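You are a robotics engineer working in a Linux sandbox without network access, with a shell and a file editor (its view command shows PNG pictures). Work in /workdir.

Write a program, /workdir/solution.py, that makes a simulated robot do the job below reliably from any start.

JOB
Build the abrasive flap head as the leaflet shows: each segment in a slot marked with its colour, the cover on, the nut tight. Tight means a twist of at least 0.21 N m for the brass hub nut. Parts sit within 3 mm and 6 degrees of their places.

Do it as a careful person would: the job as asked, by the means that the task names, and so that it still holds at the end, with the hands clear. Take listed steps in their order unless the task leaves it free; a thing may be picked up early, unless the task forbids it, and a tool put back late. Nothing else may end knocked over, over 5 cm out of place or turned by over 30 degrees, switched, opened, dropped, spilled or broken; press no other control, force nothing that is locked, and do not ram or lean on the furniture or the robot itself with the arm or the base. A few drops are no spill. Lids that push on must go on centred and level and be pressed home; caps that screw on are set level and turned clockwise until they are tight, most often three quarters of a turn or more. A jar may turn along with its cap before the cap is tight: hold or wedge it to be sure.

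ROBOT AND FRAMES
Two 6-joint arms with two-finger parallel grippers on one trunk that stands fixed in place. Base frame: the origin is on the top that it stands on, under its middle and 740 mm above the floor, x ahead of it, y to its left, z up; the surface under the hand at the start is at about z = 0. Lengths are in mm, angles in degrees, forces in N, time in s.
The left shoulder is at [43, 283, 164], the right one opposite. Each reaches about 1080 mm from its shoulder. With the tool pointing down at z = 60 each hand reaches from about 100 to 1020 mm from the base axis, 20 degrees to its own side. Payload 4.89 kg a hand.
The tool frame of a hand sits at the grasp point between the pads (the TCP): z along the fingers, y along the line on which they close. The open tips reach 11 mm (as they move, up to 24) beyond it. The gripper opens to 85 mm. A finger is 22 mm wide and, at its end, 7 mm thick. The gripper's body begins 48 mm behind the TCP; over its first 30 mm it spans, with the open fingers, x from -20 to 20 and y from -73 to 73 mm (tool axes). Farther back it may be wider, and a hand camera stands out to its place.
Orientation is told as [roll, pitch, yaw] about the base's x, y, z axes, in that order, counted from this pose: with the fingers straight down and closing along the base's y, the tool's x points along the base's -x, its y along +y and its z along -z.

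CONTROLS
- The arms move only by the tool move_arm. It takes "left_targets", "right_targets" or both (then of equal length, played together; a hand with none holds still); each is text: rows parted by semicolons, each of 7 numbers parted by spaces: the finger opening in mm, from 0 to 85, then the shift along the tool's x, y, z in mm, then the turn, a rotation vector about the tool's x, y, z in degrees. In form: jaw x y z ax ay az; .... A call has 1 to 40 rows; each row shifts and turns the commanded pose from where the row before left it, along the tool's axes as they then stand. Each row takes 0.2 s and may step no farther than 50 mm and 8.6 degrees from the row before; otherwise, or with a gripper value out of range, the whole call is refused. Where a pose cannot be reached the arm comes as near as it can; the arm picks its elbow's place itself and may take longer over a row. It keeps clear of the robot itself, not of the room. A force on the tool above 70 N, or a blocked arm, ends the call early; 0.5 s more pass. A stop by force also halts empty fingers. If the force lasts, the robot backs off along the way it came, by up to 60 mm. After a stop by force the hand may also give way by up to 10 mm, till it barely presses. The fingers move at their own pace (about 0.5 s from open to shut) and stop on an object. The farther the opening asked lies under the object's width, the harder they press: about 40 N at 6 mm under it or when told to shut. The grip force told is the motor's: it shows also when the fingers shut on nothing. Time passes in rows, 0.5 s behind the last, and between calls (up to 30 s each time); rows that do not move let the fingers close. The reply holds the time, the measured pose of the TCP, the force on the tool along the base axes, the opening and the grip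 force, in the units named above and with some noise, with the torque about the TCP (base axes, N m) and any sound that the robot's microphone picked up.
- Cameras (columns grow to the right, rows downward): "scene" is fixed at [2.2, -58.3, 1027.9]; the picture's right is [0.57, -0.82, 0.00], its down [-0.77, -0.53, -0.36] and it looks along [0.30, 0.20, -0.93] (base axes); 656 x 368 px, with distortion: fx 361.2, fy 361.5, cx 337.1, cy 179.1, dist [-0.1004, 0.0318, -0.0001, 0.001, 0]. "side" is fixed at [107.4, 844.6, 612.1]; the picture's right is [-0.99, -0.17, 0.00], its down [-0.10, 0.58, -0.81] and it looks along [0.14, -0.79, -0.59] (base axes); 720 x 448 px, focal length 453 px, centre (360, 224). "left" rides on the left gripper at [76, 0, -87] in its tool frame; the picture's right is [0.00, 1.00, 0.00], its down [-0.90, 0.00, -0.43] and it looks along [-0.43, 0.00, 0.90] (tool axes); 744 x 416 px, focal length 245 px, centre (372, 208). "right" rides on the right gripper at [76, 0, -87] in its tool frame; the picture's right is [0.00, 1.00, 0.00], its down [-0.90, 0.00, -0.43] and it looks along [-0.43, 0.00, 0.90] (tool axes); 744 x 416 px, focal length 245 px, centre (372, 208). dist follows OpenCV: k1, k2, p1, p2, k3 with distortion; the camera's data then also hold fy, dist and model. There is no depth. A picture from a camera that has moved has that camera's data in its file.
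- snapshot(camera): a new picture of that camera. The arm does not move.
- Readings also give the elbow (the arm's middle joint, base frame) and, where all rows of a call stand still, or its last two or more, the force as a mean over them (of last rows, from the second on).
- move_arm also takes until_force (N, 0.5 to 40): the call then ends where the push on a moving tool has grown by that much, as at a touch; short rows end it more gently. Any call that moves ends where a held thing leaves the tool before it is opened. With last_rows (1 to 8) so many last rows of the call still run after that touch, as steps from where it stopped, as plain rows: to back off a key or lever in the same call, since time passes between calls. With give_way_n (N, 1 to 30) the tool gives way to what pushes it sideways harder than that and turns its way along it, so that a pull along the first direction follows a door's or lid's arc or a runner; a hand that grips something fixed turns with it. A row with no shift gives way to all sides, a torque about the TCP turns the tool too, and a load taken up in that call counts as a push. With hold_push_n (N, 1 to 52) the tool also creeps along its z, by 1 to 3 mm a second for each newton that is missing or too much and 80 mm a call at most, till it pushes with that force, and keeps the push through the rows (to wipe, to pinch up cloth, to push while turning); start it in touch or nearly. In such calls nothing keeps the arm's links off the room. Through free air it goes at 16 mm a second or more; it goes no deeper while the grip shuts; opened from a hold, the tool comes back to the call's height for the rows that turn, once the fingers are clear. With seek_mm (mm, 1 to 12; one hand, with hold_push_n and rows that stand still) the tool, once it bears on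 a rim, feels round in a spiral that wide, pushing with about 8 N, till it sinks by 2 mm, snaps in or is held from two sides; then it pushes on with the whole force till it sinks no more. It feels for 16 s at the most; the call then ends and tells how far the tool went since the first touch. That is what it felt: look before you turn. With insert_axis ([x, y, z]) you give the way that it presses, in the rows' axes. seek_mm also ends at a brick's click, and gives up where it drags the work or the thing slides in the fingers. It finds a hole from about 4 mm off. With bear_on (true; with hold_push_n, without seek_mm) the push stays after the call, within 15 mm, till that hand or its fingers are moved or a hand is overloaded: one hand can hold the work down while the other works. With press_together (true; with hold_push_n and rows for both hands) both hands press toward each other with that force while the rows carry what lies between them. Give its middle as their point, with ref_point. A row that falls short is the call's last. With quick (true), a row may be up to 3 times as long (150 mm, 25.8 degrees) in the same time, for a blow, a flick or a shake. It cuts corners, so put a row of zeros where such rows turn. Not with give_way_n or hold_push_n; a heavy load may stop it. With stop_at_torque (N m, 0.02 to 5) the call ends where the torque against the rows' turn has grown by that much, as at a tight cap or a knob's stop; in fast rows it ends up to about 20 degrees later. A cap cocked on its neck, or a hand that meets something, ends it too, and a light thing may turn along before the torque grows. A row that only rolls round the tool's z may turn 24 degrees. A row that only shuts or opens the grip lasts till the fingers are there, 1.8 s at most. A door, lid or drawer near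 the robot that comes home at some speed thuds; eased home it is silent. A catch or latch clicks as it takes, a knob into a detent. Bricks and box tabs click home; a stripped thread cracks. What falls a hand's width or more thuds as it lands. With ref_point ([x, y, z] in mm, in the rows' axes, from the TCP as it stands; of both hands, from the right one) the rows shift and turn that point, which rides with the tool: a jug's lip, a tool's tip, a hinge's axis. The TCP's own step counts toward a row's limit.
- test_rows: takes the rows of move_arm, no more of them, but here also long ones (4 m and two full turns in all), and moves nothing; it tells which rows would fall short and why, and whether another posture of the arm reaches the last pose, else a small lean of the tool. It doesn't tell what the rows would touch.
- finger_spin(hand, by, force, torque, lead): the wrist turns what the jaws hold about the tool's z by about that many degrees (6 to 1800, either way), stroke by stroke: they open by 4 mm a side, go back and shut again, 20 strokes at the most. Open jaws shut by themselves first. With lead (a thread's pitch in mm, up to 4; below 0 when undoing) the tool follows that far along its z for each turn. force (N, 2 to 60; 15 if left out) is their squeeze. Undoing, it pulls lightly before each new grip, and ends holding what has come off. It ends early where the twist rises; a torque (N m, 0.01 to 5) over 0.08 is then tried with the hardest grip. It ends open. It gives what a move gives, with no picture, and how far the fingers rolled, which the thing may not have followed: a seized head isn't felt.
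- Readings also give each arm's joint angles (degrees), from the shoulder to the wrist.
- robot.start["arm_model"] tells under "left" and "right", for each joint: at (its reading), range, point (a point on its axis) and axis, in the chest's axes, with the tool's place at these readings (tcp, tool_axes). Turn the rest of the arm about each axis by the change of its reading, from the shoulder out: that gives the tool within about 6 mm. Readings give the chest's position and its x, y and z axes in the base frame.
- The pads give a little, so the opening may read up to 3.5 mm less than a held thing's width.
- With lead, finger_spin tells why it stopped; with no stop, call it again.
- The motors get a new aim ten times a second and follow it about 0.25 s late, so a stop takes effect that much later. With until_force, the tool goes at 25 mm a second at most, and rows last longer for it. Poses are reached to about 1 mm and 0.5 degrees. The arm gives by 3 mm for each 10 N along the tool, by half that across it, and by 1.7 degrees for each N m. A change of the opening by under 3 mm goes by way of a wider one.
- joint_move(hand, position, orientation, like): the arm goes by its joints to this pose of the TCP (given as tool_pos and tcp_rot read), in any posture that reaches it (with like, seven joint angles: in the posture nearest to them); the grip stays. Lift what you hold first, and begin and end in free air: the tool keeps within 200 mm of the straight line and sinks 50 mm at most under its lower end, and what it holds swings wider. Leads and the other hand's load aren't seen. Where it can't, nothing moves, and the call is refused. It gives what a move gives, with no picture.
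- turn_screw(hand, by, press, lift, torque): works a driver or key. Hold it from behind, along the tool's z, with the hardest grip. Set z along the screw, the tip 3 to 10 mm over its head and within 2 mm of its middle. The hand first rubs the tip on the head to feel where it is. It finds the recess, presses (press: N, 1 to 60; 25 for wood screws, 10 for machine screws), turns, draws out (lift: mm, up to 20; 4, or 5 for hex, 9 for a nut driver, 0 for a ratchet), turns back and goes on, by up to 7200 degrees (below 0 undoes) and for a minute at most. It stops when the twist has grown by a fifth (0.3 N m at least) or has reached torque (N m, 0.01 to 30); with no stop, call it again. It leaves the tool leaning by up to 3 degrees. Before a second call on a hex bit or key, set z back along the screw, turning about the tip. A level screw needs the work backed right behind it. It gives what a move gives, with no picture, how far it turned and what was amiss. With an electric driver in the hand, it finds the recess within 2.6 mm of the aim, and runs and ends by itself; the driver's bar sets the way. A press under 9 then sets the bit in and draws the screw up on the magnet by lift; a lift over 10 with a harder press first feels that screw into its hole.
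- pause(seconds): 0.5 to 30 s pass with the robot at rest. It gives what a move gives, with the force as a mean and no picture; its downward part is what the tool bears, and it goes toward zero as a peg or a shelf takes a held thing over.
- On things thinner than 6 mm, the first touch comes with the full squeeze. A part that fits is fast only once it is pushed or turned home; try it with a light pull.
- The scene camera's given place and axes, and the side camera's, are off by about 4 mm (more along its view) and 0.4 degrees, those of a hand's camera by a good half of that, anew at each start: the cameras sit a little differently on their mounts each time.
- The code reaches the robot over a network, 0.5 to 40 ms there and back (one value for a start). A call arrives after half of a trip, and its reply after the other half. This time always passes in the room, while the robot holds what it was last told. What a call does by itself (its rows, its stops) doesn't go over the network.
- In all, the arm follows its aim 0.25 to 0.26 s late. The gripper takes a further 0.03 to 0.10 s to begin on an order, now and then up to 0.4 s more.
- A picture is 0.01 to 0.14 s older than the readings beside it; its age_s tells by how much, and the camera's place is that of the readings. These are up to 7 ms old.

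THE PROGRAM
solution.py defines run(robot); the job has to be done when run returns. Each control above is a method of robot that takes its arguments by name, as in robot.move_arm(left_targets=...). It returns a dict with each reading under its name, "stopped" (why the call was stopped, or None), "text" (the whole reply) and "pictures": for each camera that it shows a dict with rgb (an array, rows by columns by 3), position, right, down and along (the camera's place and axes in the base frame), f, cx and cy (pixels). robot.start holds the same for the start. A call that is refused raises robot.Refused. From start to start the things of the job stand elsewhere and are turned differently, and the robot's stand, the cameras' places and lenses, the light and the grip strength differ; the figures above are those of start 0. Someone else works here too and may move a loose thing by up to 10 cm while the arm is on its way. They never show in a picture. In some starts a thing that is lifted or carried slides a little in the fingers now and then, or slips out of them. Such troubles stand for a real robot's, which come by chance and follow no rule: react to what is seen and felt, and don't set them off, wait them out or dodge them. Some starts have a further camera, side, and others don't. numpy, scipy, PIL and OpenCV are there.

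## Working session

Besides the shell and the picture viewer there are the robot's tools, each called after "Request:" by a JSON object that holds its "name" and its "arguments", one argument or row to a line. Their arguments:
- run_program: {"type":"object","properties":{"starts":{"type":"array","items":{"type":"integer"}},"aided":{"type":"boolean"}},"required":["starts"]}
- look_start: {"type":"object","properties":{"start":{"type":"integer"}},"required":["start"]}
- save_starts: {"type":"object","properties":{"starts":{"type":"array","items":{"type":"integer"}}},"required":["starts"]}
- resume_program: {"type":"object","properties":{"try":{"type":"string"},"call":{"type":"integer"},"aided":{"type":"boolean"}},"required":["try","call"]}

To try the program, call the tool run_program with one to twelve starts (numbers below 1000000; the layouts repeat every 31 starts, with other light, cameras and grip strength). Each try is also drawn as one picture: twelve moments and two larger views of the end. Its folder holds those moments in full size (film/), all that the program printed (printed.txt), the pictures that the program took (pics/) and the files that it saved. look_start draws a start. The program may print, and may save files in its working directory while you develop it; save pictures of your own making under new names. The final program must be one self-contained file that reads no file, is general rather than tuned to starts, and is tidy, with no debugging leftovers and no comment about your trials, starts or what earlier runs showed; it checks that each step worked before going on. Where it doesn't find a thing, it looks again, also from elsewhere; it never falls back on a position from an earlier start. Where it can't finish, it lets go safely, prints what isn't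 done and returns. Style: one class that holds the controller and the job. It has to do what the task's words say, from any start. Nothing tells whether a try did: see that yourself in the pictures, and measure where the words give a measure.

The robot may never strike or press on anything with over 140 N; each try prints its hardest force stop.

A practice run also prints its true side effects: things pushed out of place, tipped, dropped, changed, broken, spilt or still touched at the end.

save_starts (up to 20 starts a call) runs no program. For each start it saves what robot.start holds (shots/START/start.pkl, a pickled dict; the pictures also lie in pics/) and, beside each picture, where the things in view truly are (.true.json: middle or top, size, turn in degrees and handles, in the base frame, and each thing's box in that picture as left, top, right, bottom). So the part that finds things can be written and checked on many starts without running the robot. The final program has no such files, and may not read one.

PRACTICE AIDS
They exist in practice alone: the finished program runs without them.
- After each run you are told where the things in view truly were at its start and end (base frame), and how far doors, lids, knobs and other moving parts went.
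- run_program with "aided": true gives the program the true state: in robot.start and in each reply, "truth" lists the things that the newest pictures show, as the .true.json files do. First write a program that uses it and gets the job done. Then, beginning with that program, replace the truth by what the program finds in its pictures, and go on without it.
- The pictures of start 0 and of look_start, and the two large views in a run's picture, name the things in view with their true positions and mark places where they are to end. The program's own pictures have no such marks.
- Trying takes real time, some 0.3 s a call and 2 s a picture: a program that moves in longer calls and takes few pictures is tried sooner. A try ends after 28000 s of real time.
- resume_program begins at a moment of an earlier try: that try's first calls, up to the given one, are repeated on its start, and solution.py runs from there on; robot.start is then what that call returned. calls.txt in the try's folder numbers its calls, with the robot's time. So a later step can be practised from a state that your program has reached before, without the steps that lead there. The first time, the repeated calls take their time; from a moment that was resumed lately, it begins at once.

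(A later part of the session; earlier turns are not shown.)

```bash
cd /workdir && cat src/c_init.py src/d_kin.py src/e_move.py src/f_see.py
```

```text
class FlapHeadBuilder:
    """The controller of both arms and the job."""

    def __init__(self, robot):
        self.robot = robot
        self.reading = robot.start
        self.arms = {hand: self.describe_arm(hand) for hand in SIDE}
        self.leaflet = None
        self.hub = None
        self.blocks = []
        self.loose = []  # the parts that are known to lie about
        self.seated = {}  # slot -> pose of its segment in the hub's frame
        self.covered = False
        self.nut_height = None  # of the nut's underside, once it is on the stud
        self.tight = False
        self.searches = 0  # how often the table has been searched for the part that is needed next
        self.failed = []  # tool poses from which a look or a grasp has not worked

    def describe_arm(self, hand):
        start = self.robot.start
        model, picture, tool = start["arm_model"][hand], start["pictures"][hand], self.tool(hand)
        camera = shift(*picture["position"])
        axes = np.column_stack([picture["right"], picture["down"], picture["along"]])
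        camera[:3, :3] = Rotation.from_matrix(axes).as_matrix()
        return Record(aim=tool, jaw=85.0, load=np.zeros((0, 4)), mount=relative(tool, camera),
                      gains=None, calibrated=False,
                      base=np.add(model["point"][0], start["chest position"]),
                      limits=np.delete(model["range"], 2, axis=0))

    # ------------------------------------------------------------------ the arms' geometry

    def tool(self, hand):
        """The measured pose of a hand."""
        pose = shift(*self.reading[hand + "_tool_pos"])
        pose[:3, :3] = Rotation.from_euler("xyz", self.reading[hand + "_tcp_rot"], degrees=True).as_matrix()
        return pose @ TOOL_DOWN

    def opening(self, hand):
        return self.reading[hand + "_grip_width"]

    @staticmethod
    def park_pose(hand):
        return shift(380, -290 * SIDE[hand], 520) @ TOOL_DOWN

    def posture(self, hand, poses):
        """Inverse kinematics, elbow up: the joint angles and the links as capsules, for many poses."""
        side, base = SIDE[hand], self.arms[hand].base
        x, z = poses[:, :3, 0], poses[:, :3, 2]
        wrist = poses[:, :3, 3] - TOOL_LENGTH * z
        east, north = (wrist - base).T[:2]
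        pan = np.arctan2(north, east) - side * np.arcsin(np.minimum(WRIST_OFFSET / np.hypot(east, north), 1))
        out = np.column_stack([np.cos(pan), np.sin(pan), 0 * pan])
        across = side * np.cross(UP, out)
        link = -side * unit(np.cross(across, z))
        knee = wrist - WRIST_LINK * link
        far, high = dot(knee - base, out), knee[:, 2] - base[2]
        cosine = (far ** 2 + high ** 2 - UPPER_ARM ** 2 - FOREARM ** 2) / (2 * UPPER_ARM * FOREARM)
        bend = np.arccos(np.clip(cosine, -1, 1))
        lean = np.arctan2(far, high) - np.arctan2(FOREARM * np.sin(bend), UPPER_ARM + FOREARM * np.cos(bend))
        angles = [side * pan, lean, bend, lean + bend + np.arctan2(link[:, 2], dot(link, out)),
                  np.arccos(np.clip(dot(across, z), -1, 1)),
                  side * np.arctan2(dot(np.cross(x, link), z), -dot(link, x))]
        elbow = base + UPPER_ARM * (np.sin(lean)[:, None] * out + np.cos(lean)[:, None] * UP)
        foot = base + 0 * out
        links = [(foot - 150 * UP, foot - 140 * UP, 75), (foot - 100 * UP, foot + 20 * UP, 62),
                 (base + 38 * across, base + 158 * across, 60), (base + 138 * across, elbow + 138 * across, 54),
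                 (elbow + 27 * across, elbow + 147 * across, 68), (elbow + 7 * across, knee - 127 * across, 40),
                 (knee - 147 * across, knee - 7 * across, 44), (knee - 10 * link, wrist + 10 * link, 44),
                 (wrist - 20 * z, wrist + 125 * z, 41)]
        return Record(angles=np.degrees(np.column_stack(angles)), links=links, wrist_link=link)

    @staticmethod
    def gripper_spheres(jaw):
        """The gripper and its camera as spheres (x, y, z, radius) in the tool frame; the camera's come last."""
        tip, half = tip_reach(jaw), jaw / 2
        finger = [(x, half + 3.5, tip - z, 3.5) for x in (-7.5, 0, 7.5) for z in (3.5, 11, 20, 30)]
        finger += [(x, half + y, tip - 1, 1) for x in (-10, 10) for y in (1, 6)]
        finger += [(0, half + 7, tip - z, 7) for z in (13, 24, 35)]
        finger += [(x, half + 12, tip - 50, 11) for x in (-9, 9)]
        finger += [(0, half + 20, tip - 56, 12), (0, 52 + jaw / 10, -68 - jaw / 10, 13)]
        finger += [(0, 12, -78, 21), (0, 35, -78, 21), (-42, 6, -95, 16), (-42, 6, -107, 16)]
        finger = np.array(finger, float)
        return np.vstack([finger, finger * [1, -1, 1, 1], [(55, 0, -112, 12), (81, 0, -99, 18)]])

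    def robot_capsules(self, hand, pose):
        """An arm with its hand as capsules, for one pose."""
        capsules = [(a[0], b[0], radius) for a, b, radius in self.posture(hand, pose[None]).links]
        half = self.opening(hand) / 2
        parts = [((0, -50, -75), (0, 50, -75), 23), ((-42, 0, -100), (81, 0, -100), 20)]
        parts += [((0, s * (half + 14), -50), (0, s * (half + 4), 8), 14) for s in (-1, 1)]
        return capsules + [(place(pose, a), place(pose, b), radius) for a, b, radius in parts]

    @staticmethod
    def mast_capsules():
        return [(np.array([0.0, 0, 0]), np.array([0.0, 0, 22]), 54), (np.array([10.0, 0, 60]), np.array([-190.0, 0, 860]), 18)]

    def solids(self, without=()):
        """What stands on the table, as (distance function, pose, sizes ...)."""
        found = [(box_distance, *MAST_PLATE)]
        if self.leaflet is not None:
            board = self.leaflet @ turn(y=LEAFLET_LEAN) @ shift(46, 0, LEAFLET_HEIGHT / 2)
            found.append((box_distance, board, (50, LEAFLET_WIDTH / 2 + 8, LEAFLET_HEIGHT / 2 + 8)))
        for block in self.blocks:
            found.append((box_distance, block.pose, (block.length / 2, 35, 12)))
            found.append((box_distance, block.pose, (block.length / 2 - 8, 29, 20)))
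        if self.hub is not None and "hub" not in without:
            found += [(cylinder_distance, self.hub, *size) for size in ((55, PLATE_TOP), (31, HUB_TOP), (4, STUD_TOP))]
            found += [(box_distance, self.hub @ pose, HALF_FLAP) for slot, pose in self.seated.items()
                      if slot not in without]
        for part in self.loose:
            if any(part is other for other in without):
                continue
            if part.kind == "cover":
                found += [(cylinder_distance, part.pose, 31, 5), (cylinder_distance, part.pose, 15, COVER_HEIGHT)]
            elif part.kind == "nut":
                found.append((cylinder_distance, part.pose, 18, NUT_HEIGHT))
            elif part.measured:
                found.append((box_distance, part.pose @ shift(-9), HALF_FLAP + (9, 0, 0)))
            else:
                found.append((cylinder_distance, shift(*part.pose[:2, 3]), 36, 45))
        return found

    def clearance(self, hand, poses, jaw=None, load=None, without=(), other=None):
        """For each pose, the room that the arm has to the robot (negative where it cannot reach), and to all else.

        The other arm counts as parked, unless its pose is given.
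        """
        arm, poses = self.arms[hand], np.reshape(poses, (-1, 4, 4))
        posture = self.posture(hand, poses)
        spheres = np.vstack([self.gripper_spheres(self.opening(hand) if jaw is None else jaw),
                             arm.load if load is None else load])
        points = [np.einsum("nij,kj->nki", poses[:, :3, :3], spheres[:, :3]) + poses[:, None, :3, 3]]
        radii = [spheres[:, 3]]
        for (a, b, radius), count in zip(posture.links[:1:-1], (6, 5, 5, 10, 4, 9, 4)):
            points.append(np.linspace(a, b, count, axis=1))
            radii.append(np.full(count, radius))
        wrist_end = sum(len(r) for r in radii[:4])
        points, radii = np.concatenate(points, axis=1), np.concatenate(radii)

        def room(function, *shape, count=None):
            return (function(points[:, :count], *shape) - radii[:count]).min(1)

        other = self.park_pose(OTHER[hand]) if other is None else other
        robot = [room(capsule_distance, *capsule) - 26 for capsule in self.robot_capsules(OTHER[hand], other)]
        robot += [room(capsule_distance, *capsule) - 12 for capsule in self.mast_capsules()]
        robot += [room(capsule_distance, a[:, None], b[:, None], radius, count=wrist_end) - 32
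                  for a, b, radius in posture.links[:4]]
        slack = np.minimum(posture.angles - arm.limits[:, 0], arm.limits[:, 1] - posture.angles) - (3, 3, 10, 3, 0, 3)
        slack[:, 4] = 68 - np.abs(posture.angles[:, 4] - 90)
        robot.append(3 * slack.min(1))
        things = [room(*solid, count=wrist_end + 10) for solid in self.solids(without)]
        things.append((points[:, :wrist_end, 2] - radii[:wrist_end] + np.where(radii[:wrist_end] < 8, 10, -6)).min(1))
        return np.min(robot, axis=0), np.min(things, axis=0)

    def lowest(self, hand, pose, jaw=None):
        """The height of the lowest point of the hand and its load."""
        spheres = np.vstack([self.gripper_spheres(self.opening(hand) if jaw is None else jaw), self.arms[hand].load])
        return float((place(pose, spheres[:, :3])[:, 2] - spheres[:, 3]).min())

    def aloft(self, hand, pose):
        """The pose, raised as far as is needed to pass over the things on the table."""
        return raised(pose, max(0.0, TRAVEL_HEIGHT - self.lowest(hand, pose, 20)))

    def sweep(self, hand, a, b):
        """Poses on the straight line from a (left out) to b, with the wrist turning the way that its range allows."""
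        rolls = self.posture(hand, np.array([a, b])).angles[:, 5]
        t = np.linspace(0, 1, 241)[:, None]
        poses = np.tile(np.eye(4), (len(t), 1, 1))
        poses[:, :3, 3] = (1 - t) * a[:3, 3] + t * b[:3, 3]
        z = poses[:, :3, 2] = unit((1 - t) * a[:3, 2] + t * b[:3, 2])
        link = self.posture(hand, poses).wrist_link
        roll = SIDE[hand] * np.radians((1 - t) * rolls[0] + t * rolls[1])
        poses[:, :3, 0] = -np.cos(roll) * link - np.sin(roll) * np.cross(z, link)
        poses[:, :3, 1] = np.cross(z, poses[:, :3, 0])
        cosines = (np.einsum("nij,nij->n", poses[1:, :3, :3], poses[:-1, :3, :3]) - 1) / 2
        rows = np.maximum(np.degrees(np.arccos(np.clip(cosines, -1, 1))) / 7, distance(a, b) / len(cosines) / 42).cumsum()
        count = max(1, int(np.ceil(rows[-1])))
        return list(poses[1 + np.searchsorted(rows, rows[-1] * np.arange(1, count) / count)]) + [b]

    def route(self, hand, goal, margin):
        """The shortest free way to the goal through a few way points, or None."""
        start, other = self.arms[hand].aim, self.arms[OTHER[hand]].aim
        nodes = [start, goal]
        for end in (start, goal):
            upright = shift(*end[:3, 3]) @ turn(z=heading(end @ TOOL_DOWN)) @ TOOL_DOWN
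            inward = shift(*100 * unit(np.array([300.0, 0.0]) - end[:2, 3]))
            nodes += [raised(end, 90), raised(end, 220), inward @ end, raised(inward @ upright, 60)]
            nodes += [shift(*np.subtract(via, end[:3, 3])) @ upright for via in ((300, 0, 180), (330, end[1, 3], 330))]
        nodes += [shift(300, y, z) @ turn(z=40 * SIDE[hand]) @ TOOL_DOWN for y in (-130, 130) for z in (180, 380)]
        rooms = np.array(self.clearance(hand, nodes, other=other))
        needed = np.array([[margin], [margin + 14.0]]) + 0 * rooms
        needed[:, :2] = np.minimum(needed[:, :2], rooms[:, :2] - 1)
        usable = (rooms >= needed).all(0)
        rolls = self.posture(hand, np.array(nodes)).angles[:, 5]
        costs = np.array([[distance(a, b) for a in nodes] for b in nodes])
        costs = (np.hypot(costs, 5 * (rolls - rolls[:, None])) + 60) * np.outer(usable, usable)
        legs = {}
        while True:
            before = dijkstra(costs, indices=0, return_predecessors=True)[1]
            if before[1] < 0:
                return None
            chain = [1]
            while chain[0] != 0:
                chain.insert(0, before[chain[0]])
            for i, j in zip(chain, chain[1:]):
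                if (i, j) not in legs:
                    leg = self.sweep(hand, nodes[i], nodes[j])
                    dense = leg + [(a + b) / 2 for a, b in zip([nodes[i]] + leg, leg)]
                    if (np.min(self.clearance(hand, dense, other=other), axis=1) < needed[:, [i, j]].min(1)).any():
                        costs[i, j] = costs[j, i] = 0
                        break
                    legs[i, j] = leg
            else:
                return [pose for step in zip(chain, chain[1:]) for pose in legs[step] + legs[step][-1:]]

    # ------------------------------------------------------------------ moving

    def rows(self, hand, path):
        """A path as the argument of move_arm or test_rows."""
        arm = self.arms[hand]
        rows = [(arm.jaw, *relative(a, b)[:3, 3], *turn_between(a, b)) for a, b in zip([arm.aim] + path, path)]
        return {hand + "_targets": "; ".join(" ".join(f"{value:.3f}" for value in row) for row in rows)}

    def follow(self, hand, path, **options):
        """Moves through the poses, one a row. Tells whether the hand got to the end."""
        arm = self.arms[hand]
        for first in range(0, len(path), 40):
            piece = path[first:first + 40]
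            self.reading = self.robot.move_arm(**self.rows(hand, piece), **options)
            if self.reading["stopped"] or "out of reach" in self.reading["text"]:
                tool = self.tool(hand)
                line = [pose for a, b in zip([arm.aim] + piece, piece) for pose in straight(a, b, 0.25, 0.25)]
                nearest = min(line, key=lambda pose: np.abs((pose - tool) * (60, 60, 60, 1)).sum())
                arm.aim = nearest if "row's line" in self.reading["text"] else tool
                return False
            arm.aim = piece[-1]
        tool = self.tool(hand)
        if distance(tool, arm.aim) > 12 or np.linalg.norm(turn_between(tool, arm.aim)) > 4:
            arm.aim = tool
            return False
        return True

    def glide(self, hand, goal, step=25.0, **options):
        """Moves in a straight line."""
        return self.follow(hand, straight(self.arms[hand].aim, goal, step), **options)

    def settle(self, hand, goal):
        """Moves straight to a pose in free air, and once more by what is then missing."""
        self.glide(hand, goal)
        tool = self.tool(hand)
        askew = np.linalg.norm(turn_between(tool, goal)) > 0.8
        if askew or distance(tool, goal) > 0.8:
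            self.arms[hand].aim = tool if askew else shift(*(tool - goal)[:3, 3]) @ goal
            self.glide(hand, goal)

    def touches(self, hand, goal, force, step=4.0):
        """Moves gently toward the goal. Tells whether something stopped the hand on its way."""
        return not self.glide(hand, goal, step, until_force=force)

    def rest(self, hand, rows=2):
        self.follow(hand, [self.arms[hand].aim] * rows)

    def set_jaw(self, hand, jaw):
        self.arms[hand].jaw = float(np.clip(jaw, 0, 85))
        self.rest(hand)

    def rise(self, hand):
        aim = self.arms[hand].aim
        goal = self.aloft(hand, aim)
        if distance(aim, goal) > 1:
            self.glide(hand, goal)

    def travel(self, hand, goal, jaw=None):
        """Takes the hand to a pose in free air, clear of everything. Tells whether it arrived."""
        arm = self.arms[hand]
        for margin in (0, 12, 30):
            path = self.route(hand, goal, margin)
            if path is None:
                return False
            path = [pose for a, b in zip([arm.aim] + path, path) for pose in straight(a, b, 49, 8.5)]
            if jaw is not None:
                arm.jaw = jaw
            if self.follow(hand, path + path[-1:]):
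                return True
        return False

    def park(self, hand):
        if distance(self.arms[hand].aim, self.park_pose(hand)) > 5:
            self.rise(hand)
            self.travel(hand, self.park_pose(hand), None if len(self.arms[hand].load) else 85.0)

    def reach(self, hand, goal, jaw=None):
        """Parks the other arm, then takes this hand over the things on the table and down to the goal."""
        self.park(OTHER[hand])
        self.rise(hand)
        above = self.aloft(hand, goal)
        if not self.travel(hand, above, jaw):
            return False
        return distance(above, goal) < 0.1 or self.follow(hand, straight(above, goal, 20) + [goal])

    # ------------------------------------------------------------------ seeing

    def look(self, hand):
        """Takes a picture with a hand's camera and prepares it as a view."""
        arm, tool = self.arms[hand], self.tool(hand)
        picture = self.robot.snapshot(camera=hand)["pictures"][hand]
        rgb = np.float32(picture["rgb"])
        view = Record(tool=tool, camera=tool @ arm.mount, focal=picture["f"], size=rgb.shape[:2],
                      centre=np.array([picture["cx"], picture["cy"]]) - 0.5)
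        spheres = np.vstack([self.gripper_spheres(self.opening(hand))[:-2], arm.load])
        gripper = [place(tool, box(radius + 1) + centre) for *centre, radius in spheres]
        ball = np.vstack([cylinder(1, -0.42, 0.42, count=8), cylinder(0.42, -1, 1, count=8)])
        links = [np.vstack([a + (radius + 10) * ball, b + (radius + 10) * ball]) for a, b, radius in self.mast_capsules()
                 + self.robot_capsules(hand, tool)[:6] + self.robot_capsules(OTHER[hand], self.tool(OTHER[hand]))]
        view.hidden = paint(view, gripper + links + [place(MAST_PLATE[0], box(MAST_PLATE[1]))] + self.leaflet_bodies())
        cv2.rectangle(view.hidden, (0, 0), (view.size[1] - 1, view.size[0] - 1), 1, 7)
        if arm.gains is None:
            table = project(view, list(product(range(150, 450, 10), range(-500, 500, 10), [0])))
            columns, rows = np.int32(table[unhidden(view, table)]).T
            arm.gains = 60 / np.median(cv2.blur(rgb, (3, 3))[rows, columns], axis=0)
        develop(view, rgb * arm.gains)
        return view

    def leaflet_bodies(self):
        if self.leaflet is None:
            return []
        board = place(turn(y=LEAFLET_LEAN), box((3, LEAFLET_WIDTH / 2 + 4, LEAFLET_HEIGHT / 2), z=LEAFLET_HEIGHT / 2))
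        return [place(self.leaflet, np.vstack([board, board * (1.4, 1, 0)]))]

    def find_leaflet(self, views):
        lean, half = turn(y=LEAFLET_LEAN), LEAFLET_WIDTH / 2
        pattern = [("light", place(lean, (0, y, 16)), (-7, y, 0)) for y in np.linspace(15 - half, half - 15, 12)]
        pattern += [("light", place(lean, (0, side * (half - 7), z)), place(lean, (0, side * (half + 7), z)))
                    for side in (-1, 1) for z in (16, 60, 120)]
        pose, score = search(views, pattern, range(-42, 43, 2), 5)
        if score > 0.45:
            board = place(lean, box((0.5, half, LEAFLET_HEIGHT / 2), z=LEAFLET_HEIGHT / 2))
            self.leaflet = fit(views, pose, [("light", board)], ON_TABLE)[0]
            for view in views:
                paint(view, self.leaflet_bodies(), view.hidden)

    def hub_looks(self):
        """The hub with what it holds."""
        looks = [("light", cylinder(54.7, PLATE_TOP, PLATE_TOP, count=72))]
        for slot in range(SLOTS):
            if slot in self.seated:
                looks.append((colour_of(slot), place(self.seated[slot], FLAP_TOP)))
            else:
                looks.append((colour_of(slot), place(slot_frame(slot), box((10, 4, 0), 43, PLATE_TOP))))
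            if not self.covered:
                looks.append(("dark", place(slot_frame(slot), cylinder(3.65, HUB_TOP, HUB_TOP, SLOT_RADIUS, 10))))
        return looks

    def spot_hub(self, view):
        """Seeks the ring of colours all over a view. Gives a rough pose of the hub and how well it matches."""
        pattern = []
        for slot in range(SLOTS):
            radii, height = ((47, 63), HUB_TOP) if slot in self.seated else ((39, 48), PLATE_TOP)
            pattern += [(colour_of(slot), *place(slot_frame(slot), [(radius, 0, height), (radius, side * 13, height)]))
                        for radius, side in zip(radii, (-1, 1))]
        return search([view], pattern, range(0, 360 if self.seated else 120, 5), 3)

    def hub_bodies(self):
        if self.hub is None:
            return []
        bodies = [cylinder(57, 0, PLATE_TOP), cylinder(33, 0, HUB_TOP + 5), cylinder(18, 0, STUD_TOP + 12 if self.covered else HUB_TOP)]
        return [place(self.hub, body) for body in bodies + [place(seat(slot), box(HALF_FLAP + 3)) for slot in self.seated]]

    def find_blocks(self, views):
        """Notes the wooden blocks, which the fingers have to keep clear of."""
        size = np.int32((TABLE[1] - TABLE[0]) / 2)
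        votes = sum(overhead(view, view.masks["wood"] - np.float32(0.45), TABLE[0], size, 2, 12, 0) for view in views)
        wood = cv2.morphologyEx(np.uint8(votes > 0), cv2.MORPH_CLOSE, np.ones((5, 5), np.uint8))
        wood = cv2.morphologyEx(wood, cv2.MORPH_OPEN, np.ones((5, 5), np.uint8))
        self.blocks = []
        for contour in cv2.findContours(wood.T.copy(), cv2.RETR_EXTERNAL, cv2.CHAIN_APPROX_SIMPLE)[0]:
            middle, sides, angle = cv2.minAreaRect(np.float32(contour[:, 0] * 2 + TABLE[0]))
            if min(sides) > 45:
                pose = shift(*middle) @ turn(z=angle + 90 * np.argmax(sides))
                fits = [(*fit(views, pose, self.block_looks(length), ON_TABLE), length) for length in max(sides) + np.arange(-14, 5, 2)]
                good = [option for option in fits if option[1] > max(share for _, share, _ in fits) - 0.03]
                self.blocks.append(Record(pose=good[len(good) // 2][0], length=good[len(good) // 2][2]))

    @staticmethod
    def block_looks(length):
        return [("wood", box((length / 2, 35, 0), z=12))]

    def note(self, view):
        """Brings the list of loose parts up to date where a view shows the table well."""
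        clutter = paint(view, self.hub_bodies())
        blind = view.hidden | clutter

        def sight(spot):
            """0 where the spot cannot be seen, else the more, the closer and the steeper the view."""
            around = project(view, np.append(spot[:2], 18) + np.vstack([ring(22, 0, 8), ring(0, 0, 1)]))
            ray = view.camera[:3, 3] - spot
            return 0 if sample(blind, around, 1.0).any() else 1000 * unit(ray)[2] ** 3 / np.linalg.norm(ray)

        def same(part, kind, spot):
            return part.kind == kind and np.hypot(*(part.pose[:2, 3] - spot[:2])) < (22 if part.measured else 34)

        seen = [(kind, spot) for kind in COLOURS for spot in patches(view, kind, clutter)]
        for kind, layer, radius, height in (("cover", "ratio", 29, 4), ("nut", "nut", 15.5, NUT_HEIGHT)):
            pattern = [(layer, *pair) for pair in zip(ring(radius - 5, height, 16), ring(radius + 6, height, 16))]
            pose, score = search([Record(**{**vars(view), "hidden": blind})], pattern, [0], 3)
            if score > 0.88:
                seen.append((kind, pose[:3, 3]))
        self.loose = [part for part in self.loose if sight(part.pose[:3, 3]) < min(part.sight, 2)
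                      or part.measured and any(same(part, *thing) for thing in seen)]
        for kind, spot in seen:
            if not any(same(part, kind, spot) for part in self.loose) and unit(view.camera[:3, 3] - spot)[2] > 0.6:
                self.loose.append(Record(kind=kind, pose=shift(*spot[:2]), measured=False, sight=max(sight(spot), 0.1)))
```

```bash
cd /workdir && cat src/g_find.py src/h_hold.py
```

```text
    # ------------------------------------------------------------------ going to look

    def survey(self):
        """Looks the table over from high up, from further places each time."""
        for hand in SIDE:
            self.park(hand)
        views = [self.look(hand) for hand in SIDE]
        if self.leaflet is None:
            self.find_leaflet(views)
        further = [[], [(300, 540)], [(330, 40)], [(400, 400), (240, 200)]][self.searches % 4]
        for hand, (x, y) in product(SIDE, further + [(200, 110)]):
            if self.reach(hand, shift(x, -y * SIDE[hand], 380) @ turn(y=20) @ TOOL_DOWN):
                views.append(self.look(hand))
        if self.leaflet is None:
            self.find_leaflet(views)
        pose, score = max(map(self.spot_hub, views), key=lambda found: found[1])
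        if score > 0.65 and (self.hub is None or distance(pose, self.hub) > 12):
            self.hub = pose
        self.find_blocks(views)
        self.loose = []
        for view in views:
            self.note(view)
        self.searches += 1

    def track_hub(self, view):
        """Measures the hub in a close view, wherever in the view it is now. Tells whether that worked."""
        pose, share = fit([view], self.hub, self.hub_looks(), ON_TABLE)
        if share < 0.6:
            anew = fit([view], self.spot_hub(view)[0], self.hub_looks(), ON_TABLE, WIDE)
            if anew[1] > share + 0.05:
                pose, share = anew
        self.debug("hub", round(share, 2), relative(self.hub, pose)[:2, 3], heading(relative(self.hub, pose)))
        if share > 0.35:
            self.hub = shift(*pose[:2, 3]) @ turn(z=heading(pose))
        return share > 0.35

    def calibrate(self, hand):
        """Finds how the camera sits on a hand, from views of the hub with the hand turned different ways."""
        views, hub = [], None
        for yaw, x, y, z in ((-70, 35, 70, 125), (-10, -90, -40, 125), (45, 30, -70, 155), (100, -90, 50, 155), (155, 35, 0, 125)):
            options = [shift(*self.hub[:2, 3], z + higher) @ turn(z=yaw * SIDE[hand] + aside) @ shift(x * near, y * near) @ TOOL_DOWN
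                       for higher in (0, 90) for near in (1, 0.4, -0.4) for aside in (0, 25, -25)]
            free = np.flatnonzero(np.min(self.clearance(hand, options, 85), axis=0) > 8)
            if len(free) and self.reach(hand, options[free[0]], 85.0):
                view = self.look(hand)
                pose, score = self.spot_hub(view)
                if score > 0.6:
                    views = views + [view] if hub is None or distance(pose, hub) < 12 else [view]
                    self.hub = hub = pose
        if len(views) < 3:
            return False
        pose, share = fit(views, hub, self.hub_looks(), ON_TABLE, WIDE + (1.5,), camera_freedom=(3, 3, 3, 0.4, 0.4, 0.4))
        agreed = all(distance(pose, fit([view], pose, self.hub_looks(), ON_TABLE, WIDE)[0]) < 0.7 for view in views)
        self.debug("calibrate", hand, len(views), share, agreed)
        if share > 0.6 and agreed:
            self.hub, self.arms[hand].mount = pose, relative(views[0].tool, views[0].camera)
        return share > 0.6 and agreed

    def effort(self, hand, pose, room):
        """What speaks against using a hand in a pose with so much room round it."""
        again = sum(distance(pose, other) < 25 and np.linalg.norm(turn_between(pose, other)) < 25 for other in self.failed)
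        idle = distance(self.arms[hand].aim, self.park_pose(hand)) < 5
        return 40 / (room + 2) + 30 * again + 2 * idle + np.linalg.norm(pose[:3, 3] - self.arms[hand].base) / 100

    def views_of(self, spot, thing, hands=tuple(SIDE)):
        """Two close views of a spot, taken side by side; none if no hand gets there."""
        leans = list(product(range(0, 360, 30), (0, 18, -18, 36)))
        options = []
        for hand, height in product(hands, (100, 170, 260)):
            pairs, rooms = [], []
            for side in (-1, 1):
                offset = shift(20, side * (35 + height / 4), height) @ TOOL_DOWN
                sight_line = np.linspace(self.arms[hand].mount[:3, 3], np.linalg.inv(offset)[:3, 3], 12)[2:-1]
                pairs.append([shift(*spot) @ turn(z=yaw) @ turn(y=lean) @ offset for yaw, lean in leans])
                rooms += self.clearance(hand, pairs[-1], 85, np.insert(sight_line, 3, 4, axis=1), (thing, *self.seated))
            for pair, room, (yaw, lean) in zip(zip(*pairs), np.min(rooms, axis=0), leans):
                if room > 4:
                    swing = np.linalg.norm(turn_between(self.arms[hand].aim, pair[0]))
                    options.append((self.effort(hand, pair[0], room / 3) + height / 12 + abs(lean) / 9 + swing / 90, hand, pair))
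        for _, hand, pair in sorted(options, key=lambda option: option[0])[:3]:
            self.failed.append(pair[0])
            views = [self.look(hand) for pose in pair if self.reach(hand, pose, 85.0)]
            if len(views) == 2:
                return views
        return []

    def measure(self, part, views):
        """Finds the exact pose of a part in two views. Tells whether that worked."""
        if part.kind in COLOURS:
            spots = [min(patches(view, part.kind, paint(view, self.hub_bodies())), default=part.pose[:3, 3],
                         key=lambda spot: np.linalg.norm(spot - part.pose[:3, 3])) for view in views]
            pose, quality = find_segment(views, part.kind, spots)
        else:
            trials = [fit(views, shift(*part.pose[:2, 3], height), LOOKS[part.kind], FREE, WIDE) for height in (0, 10, 20)]
            pose, quality = max(trials, key=lambda trial: trial[1])
            if pose[2, 3] < 2:
                pose, quality = fit(views, shift(*pose[:2, 3]), LOOKS[part.kind], ON_TABLE)
            quality += 0.15
        part.measured = quality > 0.78 and np.hypot(*(pose - part.pose)[:2, 3]) < 35
        self.debug("measure", part.kind, round(quality, 2), part.measured, pose[:3, 3], round(heading(pose)), round(tilt(pose[:3, 2])))
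        if part.measured:
            part.pose = pose
        return part.measured

    def locate(self, kind):
        """Seeks a loose part of this kind, and measures it and what is near it. None if this look finds none."""
        if not any(part.kind == kind for part in self.loose):
            self.survey()

        def remoteness(part):
            return (min(distance(part.pose, arm.aim) for arm in self.arms.values())
                    + 300 * sum(np.hypot(*(part.pose - pose)[:2, 3]) < 110 for pose in self.failed))

        guess = min((part for part in self.loose if part.kind == kind), key=remoteness, default=None)
        return guess and self.examine(guess)

    def examine(self, guess):
        """Measures the parts round one that has been glimpsed. Gives the nearest of its kind, or None."""
        views = self.views_of((*guess.pose[:2, 3], 18), guess)
        for view in views:
            self.note(view)
        near = sorted(self.loose, key=lambda part: distance(part.pose, guess.pose)) if views else []
        near = [part for part in near if distance(part.pose, guess.pose) < 110 and self.measure(part, views)]
        for block in self.blocks if near else ():
            if box_distance(guess.pose[:3, 3], block.pose, (block.length / 2, 35, 20)) < 90:
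                block.pose = fit(views, block.pose, self.block_looks(block.length), ON_TABLE / 5, WIDE)[0]
        return next((part for part in near if part.kind == guess.kind), None)

    def read_way_up(self, part):
        """Looks closely at the bead of a lying segment and turns its pose to match. Tells whether that is now known."""
        above = part.pose @ turn(x=-90 * np.sign(part.pose[2, 1])) @ shift(BEAD_X)
        evidence = 0.0
        for facing, lean, eye in ((0, -25, (-20, 80)), (180, -10, (-8, 108)), (0, -10, (-19, 108)), (0, -35, (-30, 68)),
                                  (180, -20, (-28, 88)), (0, 0, (-5, 125)), (180, 0, (0, 125))):
            for hand in sorted(SIDE, key=lambda hand: distance(self.arms[hand].aim, part.pose)):
                pose = above @ turn(z=facing) @ shift(eye[0] - facing / 12, 0, eye[1]) @ turn(y=lean) @ TOOL_DOWN
                pose = pose @ shift(*-self.arms[hand].mount[:3, 3])
                room = np.min(self.clearance(hand, [raised(pose, height) for height in (0, 30, 60, 90)], 85))
                if room > 3 and self.lowest(hand, pose, 85) > 3 and self.reach(hand, pose, 85.0):
                    view = self.look(hand)
                    seen, share = fit([view], part.pose, LOOKS[part.kind], (2, 1, 2, 1, 2, 1), WIDE)
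                    evidence += chamfer_evidence(view, seen) * (share > 0.7)
                    self.debug("chamfer", facing, lean, share, evidence)
                    break
            if abs(evidence) > 2.2:
                break
        if evidence < 0:
            part.pose = part.pose @ turn(x=180)
        return abs(evidence) > 1.0

    def inspect_hub(self, hands=tuple(SIDE)):
        """Measures the hub and the segments in it; looks all over if it is gone."""
        for _ in range(4):
            views = self.views_of((*self.hub[:2, 3], 55), "hub", hands)
            if views and self.track_hub(views[0]):
                before = self.hub
                if self.track_hub(views[1]) and distance(before, self.hub) < 1.5:
                    self.hub = fit(views, self.hub, self.hub_looks(), ON_TABLE)[0]
                    self.failed.pop()
                    self.read_slots(views)
                    self.read_stud(views)
                    return
            else:
                self.survey()
        raise RuntimeError("the hub cannot be seen")

    def read_slots(self, views):
        """Notes how the segments sit in those slots that the views show."""
        for slot in range(SLOTS):
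            colour, home = colour_of(slot), self.hub @ seat(slot)
            if not all(unhidden(view, project(view, place(home, FLAP_TOP))).all() for view in views):
                continue
            pose = max((raised(home, height) for height in range(0, 36, 5)), key=lambda option: overlap(views, colour, option))
            pose, share = fit(views, pose, [(colour, FLAP_TOP)], (2, 3, 5, 0.5, 0.5, 5), WIDE)
            self.debug("slot", slot, round(share, 2), round(overlap(views, colour, pose), 2), relative(home, pose)[:3, 3], turn_between(home, pose)[2])
            if share > 0.4 and overlap(views, colour, pose) > 0.4:
                self.seated[slot] = relative(self.hub, pose)
            elif overlap(views, colour, home) < 0.4:
                self.seated.pop(slot, None)

    def read_stud(self, views):
        """Notes whether the cover is on, and how high the nut sits on the stud."""
        if self.nut_height is None and len(self.seated) == SLOTS:
            home = raised(self.hub, HUB_TOP)
            pose, share = fit(views, home, LOOKS["cover"], FREE)
            self.debug("cover", share, relative(home, pose)[:3, 3], tilt(pose[:3, 2]))
            self.covered = self.covered or share > 0.45 and distance(pose, home) < 3
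        if self.covered:
            trials = [fit(views, raised(self.hub, NUT_SEAT + above), LOOKS["nut"], (1, 1, 5, 1, 1, 1)) for above in (0, 4, 8)]
            pose, share = max(trials, key=lambda trial: trial[1])
            self.debug("nut", share, relative(self.hub, pose)[:3, 3], tilt(pose[:3, 2]))
            self.nut_height = pose[2, 3] if share > 0.5 else None
    # ------------------------------------------------------------------ taking and putting

    @staticmethod
    def grasps(part, by_faces):
        """The ways to take a part. by_faces allows only those by which a segment can be put into a slot."""
        if part.kind in COLOURS:
            ways, floor, lifts = [(shift(), 12.4), (shift(-9.2) @ turn(z=90), 50.0), (turn(x=90), 39.0)], 1.5, (0, 7)
            ways = ways[:1] if by_faces else ways
        else:
            middle, width, floor = ROUND_GRIPS[part.kind]
            ways, lifts = [(turn(z=yaw) @ shift(z=middle), width) for yaw in range(0, 180, 15)], (0,)
            floor += part.pose[2, 3]
        for (frame, width), lean, facing, lift in product(ways, range(0, 360, 15), (0, 180), lifts):
            pose = part.pose @ frame @ turn(y=lean) @ shift(z=tip_reach(width) - 8) @ turn(z=facing) @ TOOL_DOWN
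            slant = tilt(-pose[:3, 2])
            if slant < 62:
                upward = unit(pose[2, :3] * (1, 0, 1))
                tips = place(pose, box((11, width / 2 + 12, 0), z=tip_reach(width)))
                lift = max(lift, (floor - tips[:, 2].min()) / (pose[2, :3] @ upward))
                if lift < np.abs(upward) @ (11, 0, 8) - 0.5:
                    cost = slant / 4 + (slant / 20) ** 2 + lift / 3 + facing / 20 * (part.kind in COLOURS and by_faces)
                    yield Record(pose=pose @ shift(*lift * upward), width=width, cost=cost)

    def best_target(self, hand, grip, width, targets, without=()):
        """The easiest of the targets (cost, pose, name) for a part with this pose in the hand, as (cost, pose, name)."""
        tools = [(pose @ np.linalg.inv(grip), cost, pose, name) for cost, pose, name in targets]
        tools = [entry for entry in tools if tilt(-entry[0][:3, 2]) < 62]
        if not tools:
            return None
        poses = [raised(tool, height) for tool, *_ in tools for height in (0, 45, 90)]
        rooms = np.min(self.clearance(hand, poses, width + 14, NO_LOAD, without), axis=0).reshape(-1, 3).min(1)
        return min(((cost + self.effort(hand, tool, room) + (tilt(-tool[:3, 2]) / 15) ** 2, pose, name)
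                    for (tool, cost, pose, name), room in zip(tools, rooms) if room > 1), key=lambda option: option[0], default=None)

    def plan(self, part, targets, by_faces=False, slant=62):
        """The best hand and grasp to take a part to one of the targets, or None."""
        grasps = [grasp for grasp in self.grasps(part, by_faces) if tilt(-relative(part.pose, grasp.pose)[:3, 2]) < slant or not by_faces]
        options = []
        for hand, width, spare in product(SIDE, {grasp.width for grasp in grasps}, (18, 8)):
            group = [grasp for grasp in grasps if grasp.width == width]
            poses = [grasp.pose @ shift(z=back / grasp.pose[2, 2]) for grasp in group for back in (0, 12, 25, 45, 70, 95)]
            rooms = np.min(self.clearance(hand, poses, width + spare, NO_LOAD, (part,)), axis=0).reshape(len(group), -1).min(1)
            options += [Record(hand=hand, pose=grasp.pose, width=width, jaw=width + spare,
                               cost=grasp.cost + self.effort(hand, grasp.pose, room) + 40 / spare)
                        for grasp, room in zip(group, rooms) if room > 0.5]
        best, least = None, np.inf
        for option in sorted(options, key=lambda option: option.cost):
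            if option.cost + min((cost for cost, *_ in targets), default=0) + 3 > least:
                break
            target = self.best_target(option.hand, relative(option.pose, part.pose), option.width, targets, (part,))
            if target and option.cost + target[0] < least:
                best, least = option, option.cost + target[0]
        return best

    def free_places(self, kind, way_up_known=True, without=()):
        """Targets on the open table for a part: upright where that is possible, else lying."""
        spots = np.array(list(product(range(220, 440, 15), range(-400, 401, 15), [10])), float)
        room = np.min([function(spots, *shape) for function, *shape in self.solids(without)], axis=0)
        costs = 400 / np.clip(room - 30, 1, 80) + np.linalg.norm(spots - (340, 0, 0), axis=1) / 100
        attitudes = [(0, shift())]
        if kind in COLOURS:
            attitudes = [(60, shift(z=HALF_FLAP[1]) @ turn(x=roll)) for roll in (-90, 90)] + [(0, shift(z=HALF_FLAP[2]))] * way_up_known
        targets = []
        for _ in range(3):
            spot = spots[costs.argmin()]
            targets += [(costs.min() + cost, shift(*spot[:2]) @ turn(z=yaw) @ attitude, None)
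                        for cost, attitude in attitudes for yaw in range(0, 360, 30)]
            costs[np.linalg.norm(spots - spot, axis=1) < 120] = np.inf
        return targets

    def hub_places(self, kind, without=()):
        """The targets for a part on the hub."""
        if kind in COLOURS:
            places = [(0, self.hub @ seat(slot), slot) for slot in self.empty_slots(kind)]
            return [target for target in places
                    if all(function(place(target[1], FLAP), *shape).min() > 1 for function, *shape in self.solids(("hub", *without)))]
        height = HUB_TOP if kind == "cover" else NUT_SEAT
        return [(0, self.hub @ turn(z=yaw) @ shift(z=height), yaw) for yaw in range(0, 360, 15)]

    def empty_slots(self, colour):
        return [slot for slot in range(SLOTS) if colour_of(slot) == colour and slot not in self.seated]

    def holds(self, hand, width):
        return width - 4.5 < self.opening(hand) < width + 2

    def let_go(self, hand, spare=9.0):
        self.set_jaw(hand, self.opening(hand) + spare)
        self.arms[hand].load = NO_LOAD

    def close_on(self, hand, goal, width):
        """Feels its way forward to a grasp and shuts the fingers. Backs off and tells so unless they hold the width."""
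        jaw = self.arms[hand].jaw
        self.settle(hand, goal @ shift(z=-36))
        if self.touches(hand, goal, 4):
            self.debug("touched", relative(goal, self.tool(hand))[:3, 3])
            self.glide(hand, self.arms[hand].aim @ shift(z=-1.5))
        if distance(self.tool(hand), goal) < 4.5:
            self.set_jaw(hand, 0)
            self.debug("closed", self.opening(hand), self.reading[hand + "_gripper_force"], self.reading[hand + "_ft_force"], relative(goal, self.tool(hand))[:3, 3])
            if self.holds(hand, width):
                return True
            self.set_jaw(hand, jaw)
        self.glide(hand, goal @ shift(z=-45))
        return False

    def pick(self, part, grasp):
        """Takes a part and lifts it. Gives what the hand holds and how, or None if it has not got it."""
        hand, grip = grasp.hand, relative(grasp.pose, part.pose)
        back = max(45.0, (TRAVEL_HEIGHT - self.lowest(hand, grasp.pose, 20)) / -grasp.pose[2, 2])
        self.failed.append(grasp.pose)
        self.debug("pick", hand, part.kind, grasp.width, grasp.jaw, grasp.cost, grasp.pose[:3, 3], "slant", tilt(-grasp.pose[:3, 2]), grip[:3, 0])
        if not self.reach(hand, grasp.pose @ shift(z=-back), grasp.jaw) or self.touches(hand, grasp.pose @ shift(z=-42), 4):
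            return None
        self.rest(hand, 1)
        view = self.look(hand)
        pose, share = fit([view], part.pose, LOOKS[part.kind], sliding(part.pose) / 8, WIDE)
        self.debug("pre", share, relative(part.pose, pose)[:3, 3])
        if share < 0.5 or distance(pose, part.pose) > 4:
            return None
        goal = pose @ np.linalg.inv(grip) if part.kind in COLOURS else shift(*(pose - part.pose)[:3, 3]) @ grasp.pose
        if not self.close_on(hand, goal, grasp.width):
            return None
        grip = shift(*relative(self.tool(hand), goal)[:3, 3] * (1, 0, 1)) @ turn(y=turn_between(self.tool(hand), goal)[1]) @ grip
        held = Record(hand=hand, kind=part.kind, width=grasp.width, grip=grip, seen=grip)
        held.seen = self.see_grip(held, self.look(hand))[0]
        spheres = LOAD_SPHERES[part.kind]
        self.arms[hand].load = np.column_stack([place(grip, spheres[:, :3]), spheres[:, 3]])
        self.loose = [other for other in self.loose if other is not part]
        self.glide(hand, raised(self.arms[hand].aim, 15), 5)
        self.glide(hand, self.arms[hand].aim @ shift(z=15 - back), 15)
        return held

    def see_grip(self, held, view):
        """The pose of the held part in the tool's frame as a view shows it, and how well that fits."""
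        half = self.opening(held.hand) / 2
        fingers = [place(view.tool @ shift(y=side * (half + 11)), box((12, 12, 45), z=-20)) for side in (-1, 1)]
        close = Record(**{**vars(view), "hidden": paint(view, fingers)})
        pose, share = fit([close], view.tool @ held.seen, LOOKS[held.kind], FREE / 2, WIDE)
        self.debug("grip", round(share, 2), relative(view.tool, pose)[:3, 3] - held.grip[:3, 3], turn_between(held.grip, relative(view.tool, pose)), tag=("grip", dict(vars(held))))
        return relative(view.tool, pose), share

    def still_holds(self, held):
        if self.opening(held.hand) < 2:
            self.debug("lost")
            self.arms[held.hand].load = NO_LOAD
        return len(self.arms[held.hand].load) > 0

    def put_down(self, held, way_up_known=True):
        """Sets the held part on the open table."""
        hand = held.hand
        for _ in range(3):
            target = self.best_target(hand, held.grip, held.width, self.free_places(held.kind, way_up_known))
            if target is None or not self.still_holds(held):
                break
            goal = target[1] @ np.linalg.inv(held.grip)
            self.failed.append(goal)
            self.debug("put down", target[0], target[1][:3, 3], tilt(target[1][:3, 2]))
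            if self.reach(hand, raised(goal, 30)) and self.still_holds(held):
                self.touches(hand, raised(goal, -6), 3, 2)
                self.debug("down", self.tool(hand)[2, 3] - goal[2, 3])
                self.let_go(hand, 14)
                self.rise(hand)
                self.loose.append(Record(kind=held.kind, pose=target[1], measured=False, sight=1))
                return
        if self.still_holds(held):
            raise RuntimeError("there is no room to set a part down")

    def bring_over_hub(self, held):
        """Takes the held part over its place on the hub. Gives that place, as measured from there, or None."""
        hand = held.hand
        for _ in range(4):
            target = self.best_target(hand, held.grip, held.width, self.hub_places(held.kind))
            if target is None:
                return None
            before, place_on_hub = self.hub, relative(self.hub, target[1])
            hover = raised(self.aloft(hand, target[1] @ np.linalg.inv(held.grip)), 8)
            if held.kind not in COLOURS:
                hover = hover @ shift(-55, 0, -15)
            for height in (0, 200):
                if not self.reach(hand, raised(hover, height)) or not self.still_holds(held):
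                    return None
                view = self.look(hand)
                if self.track_hub(view):
                    break
            else:
                return None
            if height == 0 and distance(before, self.hub) < 5 and abs(heading(relative(before, self.hub))) < 5:
                self.see_grip(held, view)
                return self.hub @ place_on_hub
        return None

    def lower(self, held, place_on_hub, rim, enough):
        """Lowers the held part onto its place, feeling round for the way in. Tells whether it went in.

        Off the way in, it stops at the height of the rim above its place; it is in once it is lower than enough.
        """
        hand, goal = held.hand, place_on_hub @ np.linalg.inv(held.grip)
        self.settle(hand, self.aloft(hand, goal))
        if self.touches(hand, raised(goal, rim + 4), 4):
            self.glide(hand, raised(self.arms[hand].aim, 3))
        clear = self.arms[hand].aim[2, 3] - goal[2, 3]
        self.settle(hand, raised(goal, clear))
        offsets, best, lowest = list(1.2 * np.array(list(product(range(-3, 4), range(-2, 3), [0])))), np.zeros(3), np.inf
        for _ in range(13):
            offset = offsets.pop(np.argmin(np.linalg.norm((offsets - 0.9 * best) * (1, 1.3, 1), axis=1)))
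            aim = shift(*place(turn(z=heading(goal)), offset)) @ goal
            if offset.any():
                self.glide(hand, raised(aim, clear))
            if not self.touches(hand, raised(aim, rim - 6), 5, 1.5):
                self.touches(hand, raised(aim, -8), 8, 3)
            height = self.tool(hand)[2, 3] - goal[2, 3]
            self.debug("lower", offset, height, self.reading[hand + "_ft_force"], (self.tool(hand) - goal)[:2, 3])
            if height < enough:
                return True
            if height < lowest - 0.4:
                best, lowest = offset, height
            self.glide(hand, raised(aim, clear), 8)
        return False
```

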